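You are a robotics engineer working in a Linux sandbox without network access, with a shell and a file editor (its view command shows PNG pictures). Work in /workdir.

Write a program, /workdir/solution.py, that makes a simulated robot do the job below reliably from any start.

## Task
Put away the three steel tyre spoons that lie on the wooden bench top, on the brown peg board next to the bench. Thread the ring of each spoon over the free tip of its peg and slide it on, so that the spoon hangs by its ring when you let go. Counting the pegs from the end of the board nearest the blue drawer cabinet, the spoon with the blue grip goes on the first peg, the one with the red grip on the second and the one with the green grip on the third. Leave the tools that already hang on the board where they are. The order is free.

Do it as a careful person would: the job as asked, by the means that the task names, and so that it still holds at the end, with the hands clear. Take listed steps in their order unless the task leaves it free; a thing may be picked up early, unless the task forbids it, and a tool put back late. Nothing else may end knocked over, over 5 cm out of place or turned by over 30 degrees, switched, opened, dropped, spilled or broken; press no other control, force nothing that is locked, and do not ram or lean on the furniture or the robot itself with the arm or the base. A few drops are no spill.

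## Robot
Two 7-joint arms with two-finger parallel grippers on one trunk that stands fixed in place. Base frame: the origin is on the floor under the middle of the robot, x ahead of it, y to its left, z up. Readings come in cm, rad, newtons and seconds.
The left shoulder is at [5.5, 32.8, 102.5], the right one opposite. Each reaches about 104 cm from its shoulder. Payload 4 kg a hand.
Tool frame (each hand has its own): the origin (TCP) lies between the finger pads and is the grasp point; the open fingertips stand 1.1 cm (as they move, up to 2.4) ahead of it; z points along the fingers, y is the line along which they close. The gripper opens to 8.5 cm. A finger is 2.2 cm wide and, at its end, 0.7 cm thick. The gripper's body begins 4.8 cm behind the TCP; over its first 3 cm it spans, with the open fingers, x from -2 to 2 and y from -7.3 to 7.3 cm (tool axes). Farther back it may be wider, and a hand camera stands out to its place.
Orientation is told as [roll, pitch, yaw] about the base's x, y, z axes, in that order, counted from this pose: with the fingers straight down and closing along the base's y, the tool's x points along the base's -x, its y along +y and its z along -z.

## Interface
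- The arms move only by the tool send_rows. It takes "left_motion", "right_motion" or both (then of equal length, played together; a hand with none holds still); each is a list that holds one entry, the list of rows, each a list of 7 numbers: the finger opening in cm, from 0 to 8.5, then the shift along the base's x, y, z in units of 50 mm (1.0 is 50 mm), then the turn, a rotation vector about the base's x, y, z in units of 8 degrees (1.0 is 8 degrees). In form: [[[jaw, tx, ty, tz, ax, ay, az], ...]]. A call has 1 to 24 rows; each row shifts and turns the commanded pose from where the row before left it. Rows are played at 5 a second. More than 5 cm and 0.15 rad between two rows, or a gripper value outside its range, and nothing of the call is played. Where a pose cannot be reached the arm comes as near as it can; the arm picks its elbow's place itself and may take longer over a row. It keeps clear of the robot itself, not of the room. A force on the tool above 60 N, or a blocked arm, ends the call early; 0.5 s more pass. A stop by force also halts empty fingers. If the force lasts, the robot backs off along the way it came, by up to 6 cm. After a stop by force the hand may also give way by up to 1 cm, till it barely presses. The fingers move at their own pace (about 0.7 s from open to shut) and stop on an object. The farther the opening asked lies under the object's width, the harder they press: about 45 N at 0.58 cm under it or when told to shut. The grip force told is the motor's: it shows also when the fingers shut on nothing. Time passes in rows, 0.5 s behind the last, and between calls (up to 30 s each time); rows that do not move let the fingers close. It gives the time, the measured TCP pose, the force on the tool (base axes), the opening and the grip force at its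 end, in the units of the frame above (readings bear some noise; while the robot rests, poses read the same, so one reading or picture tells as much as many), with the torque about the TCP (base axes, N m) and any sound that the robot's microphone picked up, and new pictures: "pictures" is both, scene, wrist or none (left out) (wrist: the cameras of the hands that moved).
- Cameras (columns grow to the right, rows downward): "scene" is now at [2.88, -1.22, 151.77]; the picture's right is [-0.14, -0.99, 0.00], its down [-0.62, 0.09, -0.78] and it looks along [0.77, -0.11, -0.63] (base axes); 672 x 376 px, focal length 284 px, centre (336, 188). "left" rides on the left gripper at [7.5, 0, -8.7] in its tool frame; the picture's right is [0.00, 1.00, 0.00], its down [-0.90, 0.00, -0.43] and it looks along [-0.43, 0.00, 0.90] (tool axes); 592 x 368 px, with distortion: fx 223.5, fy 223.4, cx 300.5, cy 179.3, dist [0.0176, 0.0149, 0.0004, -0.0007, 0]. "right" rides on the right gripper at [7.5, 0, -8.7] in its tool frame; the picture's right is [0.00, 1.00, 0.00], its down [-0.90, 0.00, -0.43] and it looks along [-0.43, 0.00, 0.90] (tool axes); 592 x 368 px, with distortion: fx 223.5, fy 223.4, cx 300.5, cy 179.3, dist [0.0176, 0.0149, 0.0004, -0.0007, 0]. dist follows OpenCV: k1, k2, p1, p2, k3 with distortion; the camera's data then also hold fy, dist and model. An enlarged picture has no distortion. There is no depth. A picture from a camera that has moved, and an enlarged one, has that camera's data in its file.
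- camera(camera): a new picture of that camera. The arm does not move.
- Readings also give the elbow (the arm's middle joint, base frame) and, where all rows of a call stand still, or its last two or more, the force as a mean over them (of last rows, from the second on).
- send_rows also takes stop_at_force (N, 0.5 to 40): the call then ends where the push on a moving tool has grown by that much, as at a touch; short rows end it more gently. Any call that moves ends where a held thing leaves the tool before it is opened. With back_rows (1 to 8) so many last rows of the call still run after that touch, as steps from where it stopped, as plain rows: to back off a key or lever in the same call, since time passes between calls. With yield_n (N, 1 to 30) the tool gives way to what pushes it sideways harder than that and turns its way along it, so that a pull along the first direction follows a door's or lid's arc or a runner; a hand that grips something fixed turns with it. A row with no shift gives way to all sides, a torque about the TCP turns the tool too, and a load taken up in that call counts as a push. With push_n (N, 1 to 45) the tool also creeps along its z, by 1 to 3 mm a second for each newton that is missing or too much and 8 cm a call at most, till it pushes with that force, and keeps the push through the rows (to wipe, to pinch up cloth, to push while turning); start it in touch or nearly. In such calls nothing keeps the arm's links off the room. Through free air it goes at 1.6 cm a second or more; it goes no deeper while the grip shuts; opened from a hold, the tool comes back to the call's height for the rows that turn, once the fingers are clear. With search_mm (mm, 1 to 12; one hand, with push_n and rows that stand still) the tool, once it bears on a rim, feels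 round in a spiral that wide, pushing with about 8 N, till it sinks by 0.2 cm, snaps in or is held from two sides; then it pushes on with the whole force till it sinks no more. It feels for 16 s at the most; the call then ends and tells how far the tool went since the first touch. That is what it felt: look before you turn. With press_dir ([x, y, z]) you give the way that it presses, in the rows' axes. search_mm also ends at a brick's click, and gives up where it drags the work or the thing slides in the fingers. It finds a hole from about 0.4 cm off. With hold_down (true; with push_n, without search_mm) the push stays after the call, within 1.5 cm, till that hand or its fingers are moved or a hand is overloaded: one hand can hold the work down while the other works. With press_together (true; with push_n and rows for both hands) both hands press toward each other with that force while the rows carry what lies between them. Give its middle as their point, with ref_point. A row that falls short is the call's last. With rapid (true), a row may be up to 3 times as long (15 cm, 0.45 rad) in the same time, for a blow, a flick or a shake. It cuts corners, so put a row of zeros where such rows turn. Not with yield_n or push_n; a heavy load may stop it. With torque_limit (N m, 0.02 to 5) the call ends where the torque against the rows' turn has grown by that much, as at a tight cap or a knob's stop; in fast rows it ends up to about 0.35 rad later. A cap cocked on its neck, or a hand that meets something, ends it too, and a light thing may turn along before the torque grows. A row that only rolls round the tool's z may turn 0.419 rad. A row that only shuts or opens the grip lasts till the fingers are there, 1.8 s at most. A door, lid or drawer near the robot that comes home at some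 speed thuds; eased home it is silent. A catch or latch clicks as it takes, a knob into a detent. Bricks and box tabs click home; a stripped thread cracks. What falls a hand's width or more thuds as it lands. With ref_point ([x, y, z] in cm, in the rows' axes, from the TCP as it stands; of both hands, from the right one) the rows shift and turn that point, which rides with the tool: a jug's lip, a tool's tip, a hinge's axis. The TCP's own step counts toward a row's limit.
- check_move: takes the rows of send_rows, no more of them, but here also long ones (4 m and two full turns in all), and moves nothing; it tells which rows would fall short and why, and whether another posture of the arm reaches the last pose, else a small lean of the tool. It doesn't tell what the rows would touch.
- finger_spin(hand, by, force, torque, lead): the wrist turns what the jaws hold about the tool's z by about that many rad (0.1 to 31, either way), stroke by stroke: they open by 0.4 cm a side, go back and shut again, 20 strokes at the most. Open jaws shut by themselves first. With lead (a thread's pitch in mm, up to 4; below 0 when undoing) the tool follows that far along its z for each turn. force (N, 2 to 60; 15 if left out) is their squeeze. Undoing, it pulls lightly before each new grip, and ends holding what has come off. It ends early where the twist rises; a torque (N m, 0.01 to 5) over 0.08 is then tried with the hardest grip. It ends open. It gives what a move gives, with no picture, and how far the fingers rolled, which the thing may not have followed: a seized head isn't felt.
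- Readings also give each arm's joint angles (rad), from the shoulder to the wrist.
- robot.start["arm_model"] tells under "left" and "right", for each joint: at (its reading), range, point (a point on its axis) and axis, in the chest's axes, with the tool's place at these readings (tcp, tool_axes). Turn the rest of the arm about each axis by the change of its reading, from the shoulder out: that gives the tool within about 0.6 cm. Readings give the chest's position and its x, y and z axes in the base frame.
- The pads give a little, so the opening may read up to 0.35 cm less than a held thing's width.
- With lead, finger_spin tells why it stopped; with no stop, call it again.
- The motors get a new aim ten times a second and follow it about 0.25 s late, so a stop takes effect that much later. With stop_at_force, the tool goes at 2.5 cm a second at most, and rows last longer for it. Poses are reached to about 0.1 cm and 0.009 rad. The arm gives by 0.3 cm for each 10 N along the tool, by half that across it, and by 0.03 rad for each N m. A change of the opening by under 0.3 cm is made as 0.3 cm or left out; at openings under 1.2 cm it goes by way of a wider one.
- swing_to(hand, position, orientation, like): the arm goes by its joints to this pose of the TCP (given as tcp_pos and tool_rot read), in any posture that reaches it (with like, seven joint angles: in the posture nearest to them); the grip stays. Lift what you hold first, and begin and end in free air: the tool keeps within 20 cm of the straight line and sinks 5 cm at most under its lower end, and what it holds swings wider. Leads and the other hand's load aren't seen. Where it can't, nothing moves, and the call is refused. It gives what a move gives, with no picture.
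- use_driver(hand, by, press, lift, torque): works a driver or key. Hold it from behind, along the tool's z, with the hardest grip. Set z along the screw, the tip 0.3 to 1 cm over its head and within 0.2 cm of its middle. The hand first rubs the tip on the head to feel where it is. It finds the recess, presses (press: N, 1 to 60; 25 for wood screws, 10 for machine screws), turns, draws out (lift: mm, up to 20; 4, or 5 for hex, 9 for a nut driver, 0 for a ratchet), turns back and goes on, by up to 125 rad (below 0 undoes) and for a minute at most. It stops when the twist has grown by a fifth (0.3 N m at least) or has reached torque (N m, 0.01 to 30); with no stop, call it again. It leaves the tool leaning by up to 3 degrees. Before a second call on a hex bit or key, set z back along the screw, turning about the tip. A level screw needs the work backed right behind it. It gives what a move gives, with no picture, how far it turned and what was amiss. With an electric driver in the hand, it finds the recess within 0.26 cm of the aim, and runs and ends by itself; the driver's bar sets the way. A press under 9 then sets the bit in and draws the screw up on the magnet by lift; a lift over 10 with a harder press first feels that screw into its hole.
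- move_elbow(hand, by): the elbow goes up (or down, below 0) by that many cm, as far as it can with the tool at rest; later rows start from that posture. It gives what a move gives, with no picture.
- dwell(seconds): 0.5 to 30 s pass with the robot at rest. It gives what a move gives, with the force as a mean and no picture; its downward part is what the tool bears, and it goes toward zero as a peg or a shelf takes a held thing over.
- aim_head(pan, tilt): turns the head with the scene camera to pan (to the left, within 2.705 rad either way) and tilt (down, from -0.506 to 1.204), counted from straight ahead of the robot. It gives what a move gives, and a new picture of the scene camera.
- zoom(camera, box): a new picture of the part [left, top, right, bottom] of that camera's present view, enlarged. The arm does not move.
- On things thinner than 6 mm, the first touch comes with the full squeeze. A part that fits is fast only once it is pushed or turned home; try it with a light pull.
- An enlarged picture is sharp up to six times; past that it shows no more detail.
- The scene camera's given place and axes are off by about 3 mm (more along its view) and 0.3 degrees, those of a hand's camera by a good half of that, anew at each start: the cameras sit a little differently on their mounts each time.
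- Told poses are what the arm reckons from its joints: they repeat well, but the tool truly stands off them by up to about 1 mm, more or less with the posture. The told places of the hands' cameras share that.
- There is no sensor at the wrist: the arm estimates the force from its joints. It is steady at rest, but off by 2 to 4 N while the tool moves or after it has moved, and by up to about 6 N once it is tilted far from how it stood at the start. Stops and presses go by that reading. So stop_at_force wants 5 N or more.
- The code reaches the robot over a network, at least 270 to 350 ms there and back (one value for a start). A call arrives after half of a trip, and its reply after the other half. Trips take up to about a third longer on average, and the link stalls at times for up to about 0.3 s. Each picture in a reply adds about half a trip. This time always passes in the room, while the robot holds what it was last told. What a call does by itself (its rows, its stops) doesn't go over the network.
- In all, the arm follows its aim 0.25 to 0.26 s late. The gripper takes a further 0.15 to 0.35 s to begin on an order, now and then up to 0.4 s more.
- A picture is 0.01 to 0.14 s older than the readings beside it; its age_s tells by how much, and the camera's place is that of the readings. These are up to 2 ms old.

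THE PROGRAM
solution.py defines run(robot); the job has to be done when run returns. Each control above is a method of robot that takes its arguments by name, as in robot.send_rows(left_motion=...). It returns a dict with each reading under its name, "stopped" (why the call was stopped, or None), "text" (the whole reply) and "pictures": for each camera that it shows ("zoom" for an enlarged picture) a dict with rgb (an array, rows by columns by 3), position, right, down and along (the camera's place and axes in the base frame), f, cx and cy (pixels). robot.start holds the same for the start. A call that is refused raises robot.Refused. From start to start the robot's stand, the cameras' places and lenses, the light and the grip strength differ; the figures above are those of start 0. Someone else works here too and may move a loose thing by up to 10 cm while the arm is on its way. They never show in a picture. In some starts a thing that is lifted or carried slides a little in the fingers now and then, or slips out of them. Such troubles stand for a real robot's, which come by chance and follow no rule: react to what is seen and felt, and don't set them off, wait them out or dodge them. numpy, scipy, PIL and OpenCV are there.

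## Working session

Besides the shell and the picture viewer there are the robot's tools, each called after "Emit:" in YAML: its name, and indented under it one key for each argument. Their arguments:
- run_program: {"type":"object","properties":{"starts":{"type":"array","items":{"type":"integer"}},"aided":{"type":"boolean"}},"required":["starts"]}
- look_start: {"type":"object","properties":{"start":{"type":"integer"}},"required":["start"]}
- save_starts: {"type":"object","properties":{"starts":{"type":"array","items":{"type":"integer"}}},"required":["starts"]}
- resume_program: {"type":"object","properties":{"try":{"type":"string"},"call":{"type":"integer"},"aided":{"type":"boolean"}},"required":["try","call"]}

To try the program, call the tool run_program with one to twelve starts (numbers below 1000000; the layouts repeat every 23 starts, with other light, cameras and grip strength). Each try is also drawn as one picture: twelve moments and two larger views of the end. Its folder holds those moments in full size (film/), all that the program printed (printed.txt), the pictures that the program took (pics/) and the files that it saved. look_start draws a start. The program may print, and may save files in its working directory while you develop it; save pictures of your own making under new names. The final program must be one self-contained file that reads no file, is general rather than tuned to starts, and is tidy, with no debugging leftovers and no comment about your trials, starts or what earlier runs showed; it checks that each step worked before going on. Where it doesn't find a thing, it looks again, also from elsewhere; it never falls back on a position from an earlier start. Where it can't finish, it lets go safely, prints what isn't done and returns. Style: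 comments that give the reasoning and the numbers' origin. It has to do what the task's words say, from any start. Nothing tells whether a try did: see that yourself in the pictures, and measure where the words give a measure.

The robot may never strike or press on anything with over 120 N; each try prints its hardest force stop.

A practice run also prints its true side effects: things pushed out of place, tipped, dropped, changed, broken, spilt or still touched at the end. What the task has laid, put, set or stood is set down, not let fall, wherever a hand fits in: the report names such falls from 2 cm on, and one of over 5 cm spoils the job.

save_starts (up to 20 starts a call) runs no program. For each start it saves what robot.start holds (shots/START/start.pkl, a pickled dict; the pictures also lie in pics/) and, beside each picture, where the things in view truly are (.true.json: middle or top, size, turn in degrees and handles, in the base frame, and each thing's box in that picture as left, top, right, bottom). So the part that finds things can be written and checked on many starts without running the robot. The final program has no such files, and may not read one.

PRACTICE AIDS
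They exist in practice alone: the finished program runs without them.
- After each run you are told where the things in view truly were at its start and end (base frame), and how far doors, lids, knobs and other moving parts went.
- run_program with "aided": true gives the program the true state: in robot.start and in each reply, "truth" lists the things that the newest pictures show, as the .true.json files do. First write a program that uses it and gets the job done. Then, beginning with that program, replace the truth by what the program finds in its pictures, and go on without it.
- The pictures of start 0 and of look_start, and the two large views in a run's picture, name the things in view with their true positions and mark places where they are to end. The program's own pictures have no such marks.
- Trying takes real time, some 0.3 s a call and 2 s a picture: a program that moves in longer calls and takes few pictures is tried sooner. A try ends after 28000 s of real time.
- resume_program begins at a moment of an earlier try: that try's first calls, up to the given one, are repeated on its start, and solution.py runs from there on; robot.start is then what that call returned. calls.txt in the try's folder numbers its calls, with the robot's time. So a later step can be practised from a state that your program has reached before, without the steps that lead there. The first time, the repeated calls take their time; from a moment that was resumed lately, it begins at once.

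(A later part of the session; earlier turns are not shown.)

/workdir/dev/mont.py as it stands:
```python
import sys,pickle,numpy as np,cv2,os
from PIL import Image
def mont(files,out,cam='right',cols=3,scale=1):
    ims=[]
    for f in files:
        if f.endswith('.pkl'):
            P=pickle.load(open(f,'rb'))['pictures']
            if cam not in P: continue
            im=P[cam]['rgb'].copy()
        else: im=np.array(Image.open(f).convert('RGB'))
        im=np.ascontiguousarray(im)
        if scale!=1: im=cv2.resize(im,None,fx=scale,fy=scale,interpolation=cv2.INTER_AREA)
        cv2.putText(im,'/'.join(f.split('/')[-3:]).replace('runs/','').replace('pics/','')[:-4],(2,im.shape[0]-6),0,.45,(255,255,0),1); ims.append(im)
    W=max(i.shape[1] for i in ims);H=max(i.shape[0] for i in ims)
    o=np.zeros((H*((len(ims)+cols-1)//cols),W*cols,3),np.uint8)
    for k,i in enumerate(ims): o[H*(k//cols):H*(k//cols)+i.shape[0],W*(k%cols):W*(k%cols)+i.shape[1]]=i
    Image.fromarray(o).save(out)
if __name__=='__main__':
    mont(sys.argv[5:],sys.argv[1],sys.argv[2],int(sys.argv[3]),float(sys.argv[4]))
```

```bash
cd /workdir && sed -n 840,1230p solution.py
```

```text
        self.go_front()
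        # The camera looks 25 degrees down, and the tips' end faces look up: so from above.
        for heading, offset in ((0.0, [0, 0, 10]), (0.0, [5, -10, 4]), (-0.6, [0, -12, 14]), (0.3, [0, 8, 18])):
            views = self.views_about(FRONT + offset, level(heading), 7.0, 4.0)
            row, _ = find_pegs(views, 35.0, self.mid_bench)
            if row:
                break
        else:
            raise Setback("the row of pegs was not found")
        first, spacing = row[0], row[1].tip - row[0].tip
        # Seen from beyond the second peg, the first tip would show against the wall, so the views keep
        # between the two. Later ones go a peg back, in case the row's beginning was missed from afar.
        for standoff, place in ((9.0, 0.4), (12.0, 0.2), (9.0, -0.6), (12.0, -1.0)):
            views = self.views_about(first.tip + place * spacing - standoff * first.inward, first.inward, 5.0, 3.0)
            row, begins = find_pegs(views, standoff + 10.0, self.mid_bench)
            gaps = np.linalg.norm(np.diff([peg.tip for peg in row[:3]], axis=0), axis=-1)
            # A repeated survey may only refine the first, since hung spoons hide pegs and upset the count.
            agrees = all(np.linalg.norm(new.tip - old.tip) < 3 for new, old in zip(row, self.pegs))
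            if begins and agrees and len(row) >= 3 and np.ptp(gaps) < 0.15 * gaps.min():
                self.pegs = row[:3]
                return
        raise Setback("the first three pegs of the board were not found")

    def look_in_hand(self, arm):
        """Measure anew how the spoon sits in the fingers."""
        for _ in range(2):
            view = arm.look()
            if not arm.holding:
                raise Setback("it slipped out of the fingers")
            spoon = held_spoon(view, self.colour, arm.tcp, arm.axes)
            if spoon is not None:
                self.held = Spoon((spoon.ring - arm.tcp) @ arm.axes, arm.axes.T @ spoon.axes)
                return
        raise Setback("its grip no longer shows between the pads")

    def check_hold(self):
        """Measure the spoon in the right hand, and make sure it can still be hung as it sits there."""
        self.look_in_hand(self.right)
        # With the ring under 4 from the pads, fingers and peg would come within a centimetre or two.
        if abs(tilt_of(self.held)) > MOST_TILT or not 4.0 < self.held.ring[0] < 11.0:
            raise Setback("it has slid too far in the fingers")

    def hangs(self, colour):
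        """Whether the spoon shows upright before the board, with its ring round its peg's rod."""
        peg = self.pegs[PEG_OF[colour]]
        axes = upright(peg.inward)
        rest = peg.tip - (TIP_RISE + HOLE_RADIUS - PEG_RADIUS) * UP
        self.right.jaw = WIDE
        for sideways in (0.0, 2.0):
            self.right.move(rest - 8 * peg.inward - 6 * UP + sideways * axes[:, 1], axes)
            view = self.right.look()
            for depth in (4.5, 2.5, 6.5):
                guess = Spoon(rest + depth * peg.inward, axes)
                spoon, shares = fit_spoon(view, colour, guess, np.array([0.5, 0.5, 2, 0.1, 0.05, 0.05]))
                miss = (spoon.ring - rest) @ axes
                if min(shares.values()) > 0.5 and np.hypot(*miss[:2]) < 0.6 and TIP_RUN < miss[2] < PEG_LENGTH:
                    return True
        return False

    # ---- at the bench

    def room(self, arm, spoon, hold):
        """The least of the hand's gap to the drawers' knobs, the arm's spare reach and its spare twist."""
        tcp = grasp_point(spoon, hold)
        front = np.max((tcp + HAND_OUTLINE @ spoon.axes.T) @ self.cabinets.toward)
        return min(self.cabinets.distance - KNOB_DEPTH - front, arm.spare_reach(tcp + 4 * UP) + 1.5,
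                   10 * (3.05 - abs(arm.twist(Pose(tcp, spoon.axes)))))

    def best_hold(self, arm, spoon, holds):
        """The first hold that has room, or None. Where two grasps have failed, something is in the way."""
        for hold in holds:
            failures = sum(np.linalg.norm(place - grasp_point(spoon, hold)) < 1.0 for place in self.tried_at)
            # The head's picture is off by up to a centimetre at the cabinets; twice that is kept free.
            if failures < 2 and self.room(arm, spoon, hold) > 2.0:
                return hold
        return None

    def still_there(self, arm, spoon):
        """The spoon's pose from close above; someone may have moved it while the hand came down."""
        seen, shares = fit_spoon(arm.look(), self.colour, spoon, np.array([0.5, 0.5, 0.2, 0.01, 0.01, 0.05]))
        if not outline_shows(shares) or np.linalg.norm(seen.ring - spoon.ring) > 0.7:
            raise Setback("it no longer lies where it did")
        return Spoon(seen.ring, flat(heading_of(seen.axes[:, 0])))

    def tip_over(self, arm):
        """Push a spoon that stands on its edge between the fingers over, toward the bench's middle."""
        across = arm.axes[:, 1] * np.copysign(1, (self.mid_bench - arm.tcp) @ arm.axes[:, 1])
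        # Met above its middle it tips rather than slides, and falls by itself after half a centimetre.
        arm.move(arm.tcp + (NARROW / 2 + 1) * across, step=0.5, guard=10)

    def grasp(self, arm, spoon, hold):
        """Come down on a lying spoon, looking on the way, and shut the fingers on it."""
        self.go_home(arm)
        self.tried_at.append(grasp_point(spoon, hold))
        arm.jaw = NARROW
        for _ in range(3):
            # From 12 up the camera takes in a ring that lies up to 10 ahead. For each centimetre more,
            # down the shaft or where the arm falls short, the hand has to tip forward by 0.04.
            hover = arm.within_reach(grasp_point(spoon, hold) + 12 * UP)
            beyond = max((spoon.ring - hover) @ spoon.axes[:, 0] - 10, 0)
            arm.move(hover, pitched(camera_heading(spoon.axes), 0.04 * beyond))
            expected = spoon
            spoon, on_edge = spoon_below(arm.look(), self.colour, (self.height - 4, self.height + 4))
            if spoon is None:
                raise Setback("it doesn't show under the hand")
            if self.room(arm, spoon, hold) < 0.5:
                raise Setback("it now lies where this grasp has no room")
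            if np.linalg.norm(spoon.ring - expected.ring) < 2.5:
                break
        # At 2 above the grasp the fingertips still clear anything that lies flat on the bench.
        arm.move(grasp_point(spoon, hold) + 2 * UP, spoon.axes, guard=15)
        if on_edge:
            self.tip_over(arm)
            raise Setback("it stood on its edge and had to be tipped flat")
        spoon = self.still_there(arm, spoon)
        arm.move(grasp_point(spoon, hold) + 1.2 * UP, spoon.axes)
        # A grip is only 1 thick and the picture has its height to 0.5, so the bench is found by touch.
        # Where the grip overhangs its edge there is nothing to touch, and the height felt before serves.
        touched = arm.sink(3.4, 0.2)
        height = arm.tcp[2] - TIPS_AHEAD + GRIP_HALF if touched else self.height
        if not (touched or self.felt) or height > spoon.ring[2] + 0.9:
            raise Setback("the fingertips didn't meet the bench beside it")
        self.height, self.felt = min(height, self.height) if self.felt else height, True
        arm.move(np.r_[arm.tcp[:2], height - GRIP_HALF + TIPS_AHEAD + TIPS_LIFT])
        spoon = self.still_there(arm, spoon)
        self.held = Spoon((spoon.ring - arm.tcp) @ arm.axes, np.eye(3))
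        # A finger that came down on something else holds the spoon that much nearer its tip.
        self.seated = pad_depth(self.held) - (height - self.height)
        arm.set_jaw(0.0)
        if not SHAFT_WIDTH - 0.4 < arm.reading("opening") < GRIP_WIDTH + 0.4:
            arm.set_jaw(NARROW)
            raise Setback("the fingers didn't shut on it")
        self.tried_at = []

    def way_up(self, top=np.pi / 2 + LEAN):
        """Poses over mid-bench from flat to the top pitch and on up. Until the spoon is upright its
        blade keeps 4 above the wood, so that it hasn't far to fall if it leaves the fingertips."""
        heading = self.right.outward(self.mid_bench)
        overhang, tilt = BLADE_END[self.colour] - self.held.ring[0], max(tilt_of(self.held), 0)
        poses = []
        for pitch in (0.0, 1.0, top):
            height = self.height + 4 + PAD_AHEAD * np.cos(pitch) + overhang * np.sin(min(pitch + tilt, np.pi / 2))
            poses.append(Pose(np.r_[self.mid_bench[:2], height], pitched(heading, pitch)))
        return poses + [Pose(self.mid_bench, poses[-1].axes)]

    def stand_up(self):
        """Lift the grasped spoon and turn it upright while it is still over the bench.

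        Held flat, it leaves the fingertips if it slides by a centimetre. Upright, it slides lengthwise
        and its ring is too wide to pass the fingers, so only in that pose is it carried over the floor.
        """
        low, *rest = self.way_up()
        self.right.move(self.right.tcp + 4 * UP, step=1.5)
        # Heading outward, the hand tips in the arm's own plane and the wrist needn't spin round.
        self.right.move(*low)
        self.right.follow(rest)
        self.check_hold()
        if pad_depth(self.held) - self.seated > self.most_creep:
            # The limit eases, lest a camera that reads deep should turn down every grasp.
            self.most_creep += 0.05
            raise Setback("it sits too near the fingertips")

    def set_down(self, arm):
        """Lower the flat spoon onto what is under it and let go. A drooping blade just swivels up."""
        above = arm.tcp[2] - self.height - PAD_AHEAD
        if above < 1.5 or not arm.sink(above - 0.8, 1.0, force=15):
            arm.sink(2.0, 0.2)
        arm.set_jaw(NARROW)

    def lay_back(self, arm):
        """Put the held spoon back on the bench, retracing the way up from wherever it has got to."""
        if self.at_board(arm):
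            self.go_front()
        if pitch_of(arm.axes) > 0.1:
            try:
                self.look_in_hand(arm)
                way = self.way_up()
            except Setback:
                # Behind the pads it is hidden, and hangs by its ring with nearly its whole length. Should
                # it drop through, a blade that trails by 15 degrees topples it away from the bench's edge.
                self.held = Spoon(np.array([1.0, 0.0, 0.0]), np.eye(3))
                way = self.way_up(top=np.radians(75))
            # It is never raised again, as that would only give it farther to fall.
            arm.follow([Pose(np.r_[tcp[:2], min(tcp[2], arm.tcp[2])], axes) for tcp, axes in way[::-1]
                        if pitch_of(axes) < pitch_of(arm.axes) + 0.1])
        self.set_down(arm)

    def draw_out(self, spoon):
        """Press on the nearer end of a spoon that lies close by the drawers, and draw it 6 away from them."""
        toward = self.cabinets.toward
        spots = spoon.ring - np.outer([GRIP_FROM + 2, BLADE_END[self.colour] - 6], spoon.axes[:, 0])
        if self.cabinets.distance - np.max(spots @ toward) > 15:
            raise Blocked("neither hand can take it where it lies")
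        # Tipped by 0.7, the hand has its camera right over the fingertips, whose lower edge presses.
        axes = pitched(heading_of(toward), 0.7)
        tcp = spots[np.argmin(spots @ toward)] + GRIP_HALF * UP - axes @ [-1.1, 0, TIPS_AHEAD + TIPS_LIFT]
        in_reach = self.right.spare_reach(tcp - self.right.hand_length * (axes[:, 2] + UP)) > 3
        arm = self.right if in_reach else self.left
        self.go_home(self.right)
        arm.move(tcp - 10 * toward + 10 * UP, axes)
        arm.set_jaw(0.0)
        arm.move(tcp + 1.5 * UP, guard=15)
        # A touch higher up than the spoon would be on a knob, and to pull at that would open a drawer.
        if arm.sink(3.0, 0.2) and arm.tcp[2] < tcp[2] + 0.7:
            arm.follow([Pose(arm.tcp - 0.3 * UP, axes), Pose(arm.tcp - 0.3 * UP - 6 * toward, axes)], step=1.0)
        arm.follow([Pose(arm.tcp + UP, axes), Pose(tcp - 10 * toward + 10 * UP, axes)])
        arm.set_jaw(NARROW)
        self.go_home(arm)

    def shift(self, spoon):
        """Move a spoon to mid-bench if it lies too near the drawers, too far left or the wrong way round."""
        for arm in (self.right, self.left):
            hold = self.best_hold(arm, spoon, HOLDS_TO_SHIFT)
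            if hold:
                break
        else:
            self.draw_out(spoon)
            return
        self.go_home(self.right)
        self.grasp(arm, spoon, hold)
        # A centimetre and a half clears the bench and the other spoons, and stays under the knobs.
        arm.move(arm.tcp + 1.5 * UP, step=1.0)
        heading = self.right.outward(self.mid_bench)
        place = self.mid_bench + (HOLDS_TO_HANG[0] - hold) * level(heading)
        arm.move(np.r_[place[:2], arm.tcp[2] + 1], flat(heading), step=2.0)
        self.set_down(arm)
        self.go_home(arm)

    def pick(self):
        """Find the spoon and take it with the right hand as it has to be held for hanging."""
        for _ in range(5):
            spoon = self.locate(self.colour)
            if spoon is None:
                raise Blocked("it isn't to be seen on the bench")
            hold = self.best_hold(self.right, spoon, HOLDS_TO_HANG)
            if hold:
                self.grasp(self.right, spoon, hold)
                return
            self.shift(spoon)
        raise Setback("it couldn't be brought within reach")

    def clear_away(self):
        """Whatever state a step ended in: leave the hands empty and off the bench."""
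        for arm in (self.left, self.right):
            # The spoon may slip out on its way down, too; that ends the move, and the rest is done anew.
            for _ in range(3):
                try:
                    if arm.holding:
                        self.lay_back(arm)
                    if arm.jaw < NARROW:
                        arm.set_jaw(NARROW)
                    self.go_home(arm)
                    break
                except Setback as setback:
                    print(f"While clearing the {arm.side} hand: {setback}")
            else:
                raise Setback(f"the {arm.side} hand couldn't be cleared")

    # ---- at the board

    def bring_ring(self, peg, place, lean=LEAN, **options):
        """Put the ring's middle at place with the spoon leaning so much, however it sits in the fingers."""
        axes = pitched(heading_of(peg.inward), np.pi / 2 + lean - tilt_of(self.held))
        self.right.move(place - axes @ self.held.ring, axes, **options)

    def ring_miss(self, peg, place):
        """Where the ring is from place: upward, sideways and toward the board."""
        return (self.right.tcp + self.right.axes @ self.held.ring - place) @ upright(peg.inward)

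    def thread(self, peg):
        """Pass the ring over the peg's tip, slide it to the middle of the rod and lower it onto it."""
        # Sinking as it goes in, the hole passes the tip dead centre and then clears the rod by 0.4.
        passage = 2.0 * peg.inward - TIP_RISE / 2 * UP
        before, behind = peg.tip - passage, peg.tip + passage
        middle = peg.tip - TIP_RISE * UP + PEG_LENGTH / 2 * peg.inward
        play = HOLE_RADIUS - PEG_RADIUS
        self.bring_ring(peg, before - 6.0 * peg.inward)
        self.check_hold()
        for _ in range(5):
            self.bring_ring(peg, before, step=1.5)
            self.check_hold()
            if np.hypot(*self.ring_miss(peg, before)[:2]) < play / 3:
                break
        else:
            raise Setback("its ring couldn't be lined up with the peg")
        # Whether or not a push ends this move, the picture decides: a ring that meets the tip may also
        # tip back in the fingers unfelt.
        with suppress(Setback):
            self.bring_ring(peg, behind, step=0.5, guard=7)
        self.check_hold()
        miss = self.ring_miss(peg, behind)
        if np.hypot(*miss[:2]) > play + 0.4 or miss[2] < -1.0:
            raise Missed("its ring didn't go over the peg's tip")
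        self.bring_ring(peg, middle, lean=0.0, step=0.5, guard=10)
        borne = self.right.sink(play + 0.7, 0.1)
        self.look_in_hand(self.right)
        miss = self.ring_miss(peg, middle - play * UP)
        if np.hypot(*miss[:2]) > (0.6 if borne else 0.35) or abs(miss[2]) > 2.5:
            raise Missed("its ring didn't come to rest on the peg")

    def unthread(self, peg):
        """Draw the held spoon back from the board, lifting its ring over the tip if it is on the peg."""
        with suppress(Setback):
            self.look_in_hand(self.right)
        miss = self.ring_miss(peg, peg.tip - TIP_RISE / 2 * UP)
        if miss[2] > -0.5:
            self.right.move(self.right.tcp - upright(peg.inward)[:, :2] @ miss[:2], step=0.3)
        if miss[2] > -5.0:
            self.right.move(self.right.tcp - (miss[2] + 5.0) * peg.inward, step=0.5, guard=15)

    def hang(self):
        """Carry the upright spoon to its peg, thread it, let go and see that it hangs."""
        peg = self.pegs[PEG_OF[self.colour]]
        self.go_front()
        try:
            self.thread(peg)
        except Setback as setback:
            if self.right.holding:
                self.unthread(peg)
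                raise
            # It may have come loose with its ring already on the peg.
            print(f"{self.colour} spoon: {setback}")
        self.right.set_jaw(NARROW)
        self.right.move(self.right.tcp - 4 * peg.inward, step=1.0)
        if not self.hangs(self.colour):
            raise Setback("it doesn't hang on its peg")
        self.waiting.remove(self.colour)
        self.go_front()

    # ---- the whole

    def put_away(self, colour):
        """Hang one spoon, beginning afresh from a new look at the bench after each setback."""
        self.colour, self.tried_at = colour, []
        # Many attempts are allowed, since a spoon left lying at mid-bench would be in the others' way.
        for _ in range(20):
            try:
                self.pick()
                self.stand_up()
                self.hang()
                return
            except Setback as setback:
                print(f"{colour} spoon: {setback}")
                self.clear_away()
                if isinstance(setback, Blocked):
                    return
                if isinstance(setback, Missed):
                    with suppress(Setback):
                        self.survey_pegs()
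                    self.go_front()

    def do(self):
        """Survey bench and board, hang the spoons, and look the row over once more at the end."""
        # The left hand only helps out. It first draws back from the drawers, as a swing needs room.
        self.left.move(HOME["left"])
        self.left.take_posture()
        self.right.take_posture()
        self.survey_bench()
        self.survey_pegs()
        self.go_front()
        order = list(self.waiting)
        # A spoon that is hidden or hemmed in gets its turn again when the others are off the bench.
        for _ in order:
            tried = list(self.waiting)
            for colour in tried:
                self.put_away(colour)
            self.go_front()
            self.waiting = [colour for colour in order if not self.hangs(colour)]
            self.go_front()
            if self.waiting in ([], tried):
                break


def run(robot):
    job = Job(robot)
    try:
        job.do()
    except Setback as setback:
        print(f"Giving up: {setback}")
        if job.colour is not None:
            with suppress(Setback):
                job.clear_away()
    for colour in PEG_OF:
        print(f"Not done: the {colour} spoon is not on its peg." if colour in job.waiting
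              else f"The {colour} spoon hangs on peg {PEG_OF[colour] + 1}.")
```

```bash
cd /workdir && ls runs/038_start444 runs/038_start444/film && F=""; for d in runs/038_start*; do F="$F $(ls $d/pics/*_right.png | sort | tail -1)"; done; python3 dev/mont.py /tmp/end038.png right 3 0.8 $F
```

```text
runs/038_start444:
calls.txt
film
film.png
pics
printed.txt
solution.py

runs/038_start444/film:
00_0s.png
01_19s.png
02_25s.png
03_49s.png
04_69s.png
05_90s.png
06_109s.png
07_127s.png
08_152s.png
09_184s.png
10_224s.png
11_261s.png
```

View /tmp/end038.png

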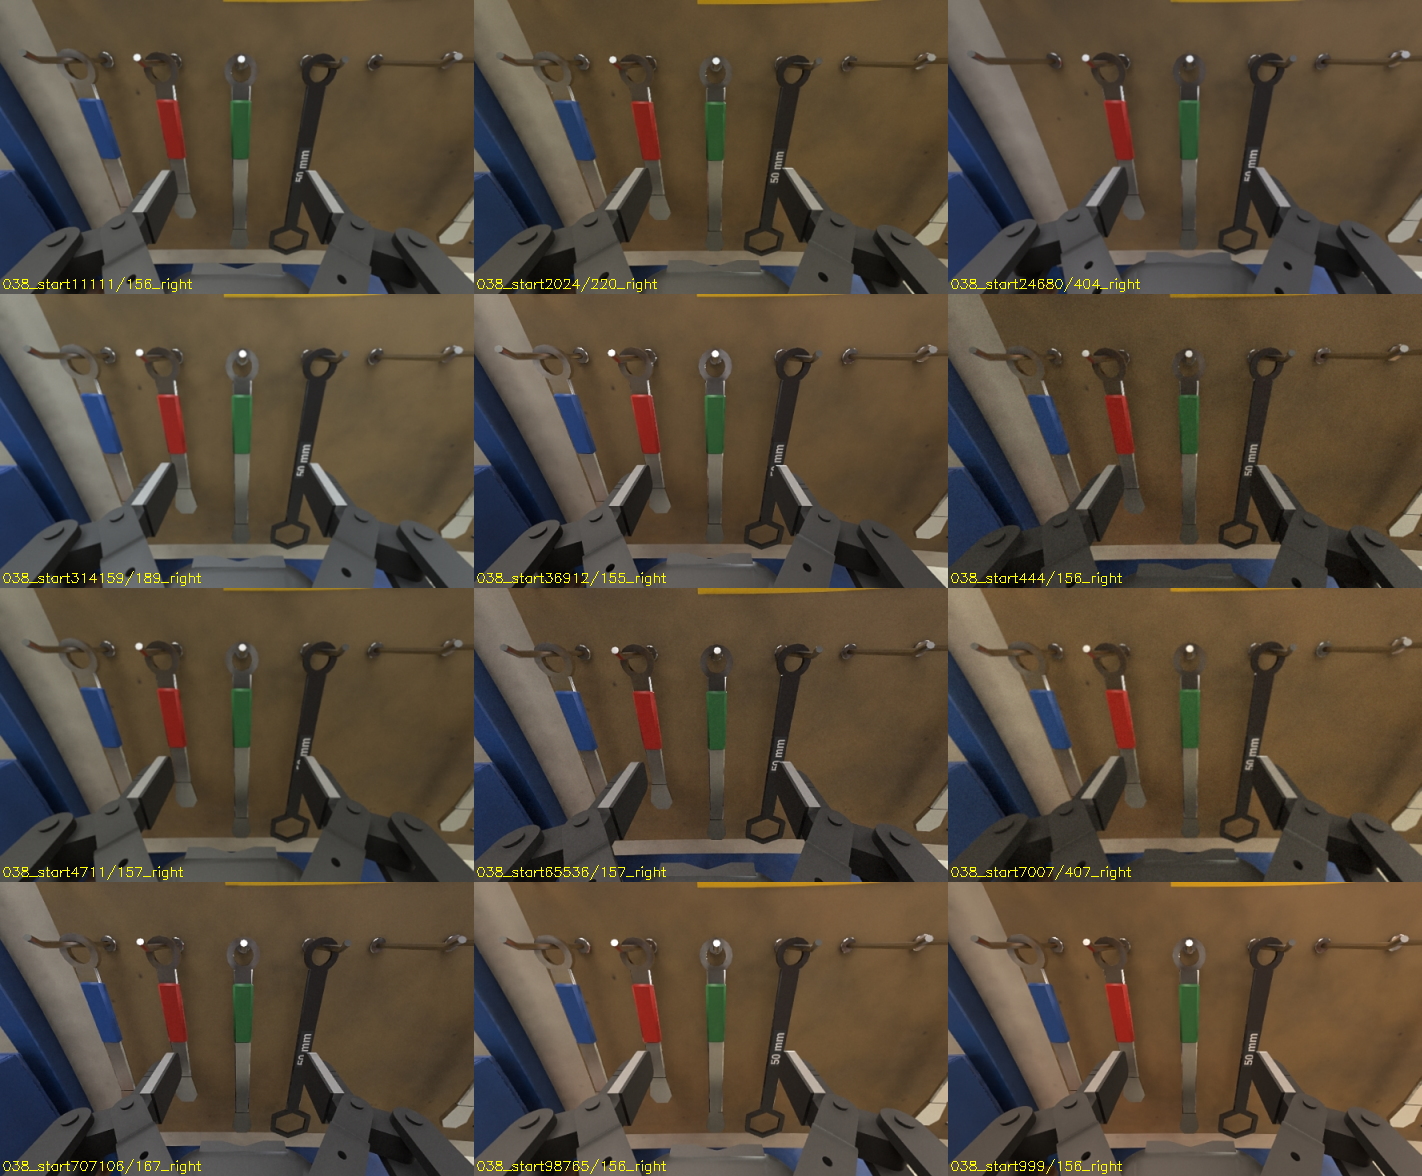

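```bash
cd /workdir && for d in runs/038_start*; do echo "== $d $(md5sum < $d/solution.py | cut -c1-8)"; sort $d/printed.txt | uniq -c; done
```

```text
== runs/038_start11111 eb84a1bb
      1 The blue spoon hangs on peg 1.
      1 The green spoon hangs on peg 3.
      1 The red spoon hangs on peg 2.
== runs/038_start2024 eb84a1bb
      1 The blue spoon hangs on peg 1.
      1 The green spoon hangs on peg 3.
      1 The red spoon hangs on peg 2.
      1 blue spoon: it no longer lies where it did
      1 green spoon: a move was stopped (stopped in row 10 (right hand): the held thing left the tool; the commanded pose is now the measured one)
      1 green spoon: a move was stopped (stopped in row 3 (right hand): the held thing left the tool; the commanded pose is now the measured one)
      1 green spoon: a move was stopped (stopped in row 4 (right hand): the held thing left the tool; the commanded pose is now the measured one)
== runs/038_start24680 eb84a1bb
      1 Not done: the blue spoon is not on its peg.
      1 The green spoon hangs on peg 3.
      1 The red spoon hangs on peg 2.
      1 blue spoon: a move was stopped (stopped in row 11 (right hand): the held thing left the tool; the commanded pose is now the measured one)
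      1 blue spoon: a move was stopped (stopped in row 12 (right hand): the held thing left the tool; the commanded pose is now the measured one)
      1 blue spoon: a move was stopped (stopped in row 3 (right hand): the held thing left the tool; the commanded pose is now the measured one)
      1 blue spoon: a move was stopped (stopped in row 5 (right hand): the held thing left the tool; the commanded pose is now the measured one)
      1 blue spoon: a move was stopped (stopped in row 8 (right hand): the held thing left the tool; the commanded pose is now the measured one)
      1 blue spoon: a move was stopped (stopped in row 9 (right hand): the held thing left the tool; the commanded pose is now the measured one)
      2 blue spoon: it isn't to be seen on the bench
      1 red spoon: a move was stopped (stopped in row 13 (right hand): the held thing left the tool; the commanded pose is now the measured one)
      3 red spoon: a move was stopped (stopped in row 5 (right hand): the held thing left the tool; the commanded pose is now the measured one)
== runs/038_start314159 eb84a1bb
      1 The blue spoon hangs on peg 1.
      1 The green spoon hangs on peg 3.
      1 The red spoon hangs on peg 2.
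      1 red spoon: it no longer lies where it did
== runs/038_start36912 eb84a1bb
      1 The blue spoon hangs on peg 1.
      1 The green spoon hangs on peg 3.
      1 The red spoon hangs on peg 2.
== runs/038_start444 eb84a1bb
      1 The blue spoon hangs on peg 1.
      1 The green spoon hangs on peg 3.
      1 The red spoon hangs on peg 2.
== runs/038_start4711 eb84a1bb
      1 The blue spoon hangs on peg 1.
      1 The green spoon hangs on peg 3.
      1 The red spoon hangs on peg 2.
== runs/038_start65536 eb84a1bb
      1 The blue spoon hangs on peg 1.
      1 The green spoon hangs on peg 3.
      1 The red spoon hangs on peg 2.
== runs/038_start7007 eb84a1bb
      1 The blue spoon hangs on peg 1.
      1 The green spoon hangs on peg 3.
      1 The red spoon hangs on peg 2.
      3 blue spoon: a move was stopped (stopped in row 4 (right hand): the held thing left the tool; the commanded pose is now the measured one)
      2 blue spoon: a move was stopped (stopped in row 7 (right hand): the held thing left the tool; the commanded pose is now the measured one)
      1 blue spoon: its grip no longer shows between the pads
      1 green spoon: a move was stopped (stopped in row 14 (right hand): the held thing left the tool; the commanded pose is now the measured one)
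      2 green spoon: a move was stopped (stopped in row 4 (right hand): the held thing left the tool; the commanded pose is now the measured one)
      1 green spoon: a move was stopped (stopped in row 5 (right hand): the held thing left the tool; the commanded pose is now the measured one)
      2 green spoon: its grip no longer shows between the pads
== runs/038_start707106 eb84a1bb
      1 The blue spoon hangs on peg 1.
      1 The green spoon hangs on peg 3.
      1 The red spoon hangs on peg 2.
      1 blue spoon: it no longer lies where it did
== runs/038_start98765 eb84a1bb
      1 The blue spoon hangs on peg 1.
      1 The green spoon hangs on peg 3.
      1 The red spoon hangs on peg 2.
== runs/038_start999 eb84a1bb
      1 The blue spoon hangs on peg 1.
      1 The green spoon hangs on peg 3.
      1 The red spoon hangs on peg 2.
```

```bash
cd /workdir; echo ----; tail -5 runs/038_start7007/calls.txt | cut -c1-300; echo ----; grep -n "open(\|import os\|pickle\|truth\|imwrite\|sleep\|dwell" solution.py; python3 -m py_compile solution.py && echo compiles
```

```text
----
366 752.3 s send_rows
367 752.6 s camera
368 754.9 s send_rows
369 755.2 s camera
370 758.2 s send_rows
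----
compiles
```

View /workdir/runs/038_start7007/film.png

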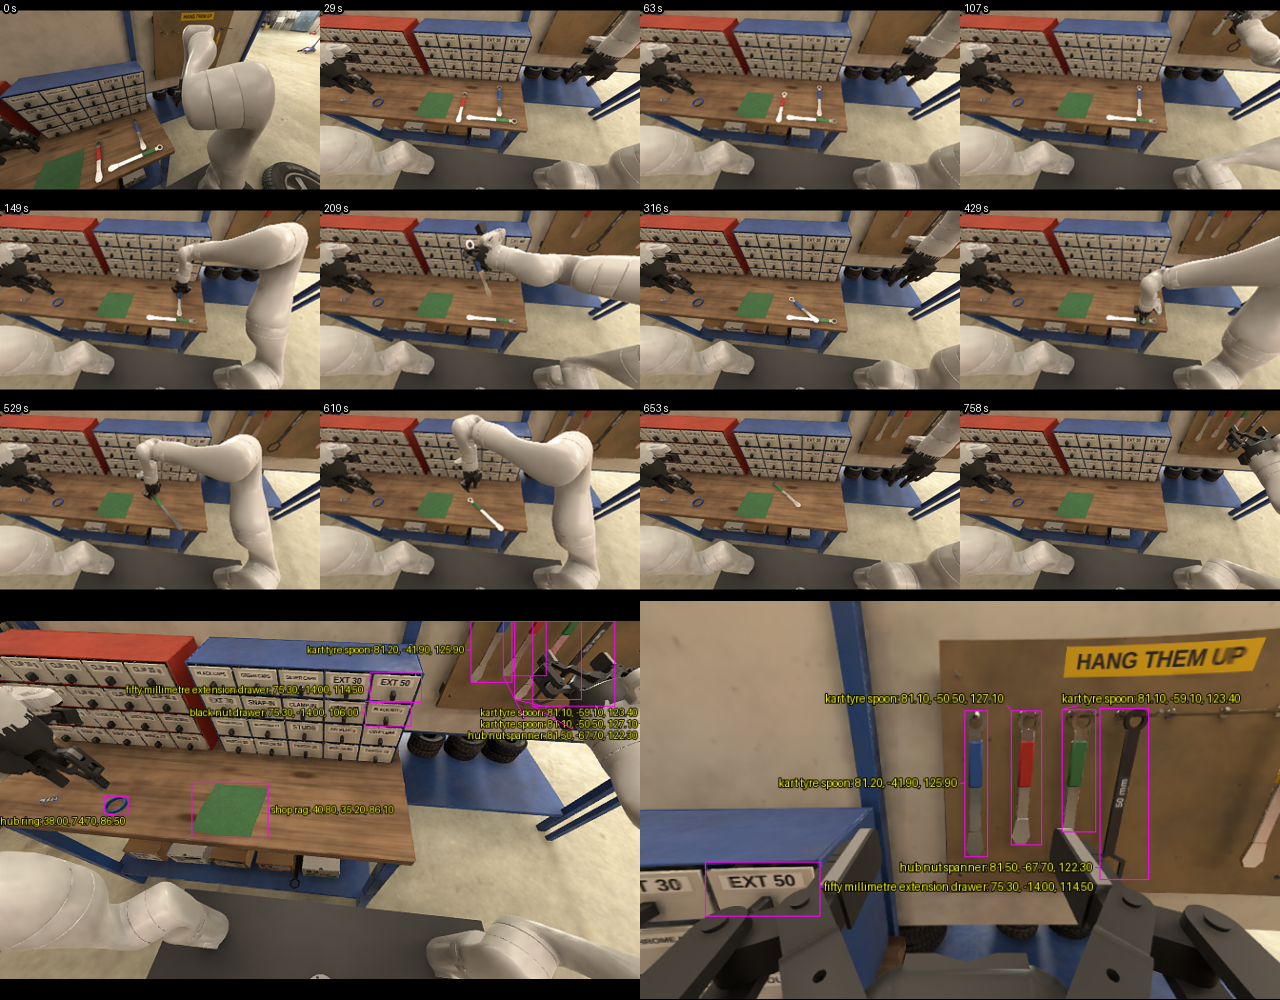

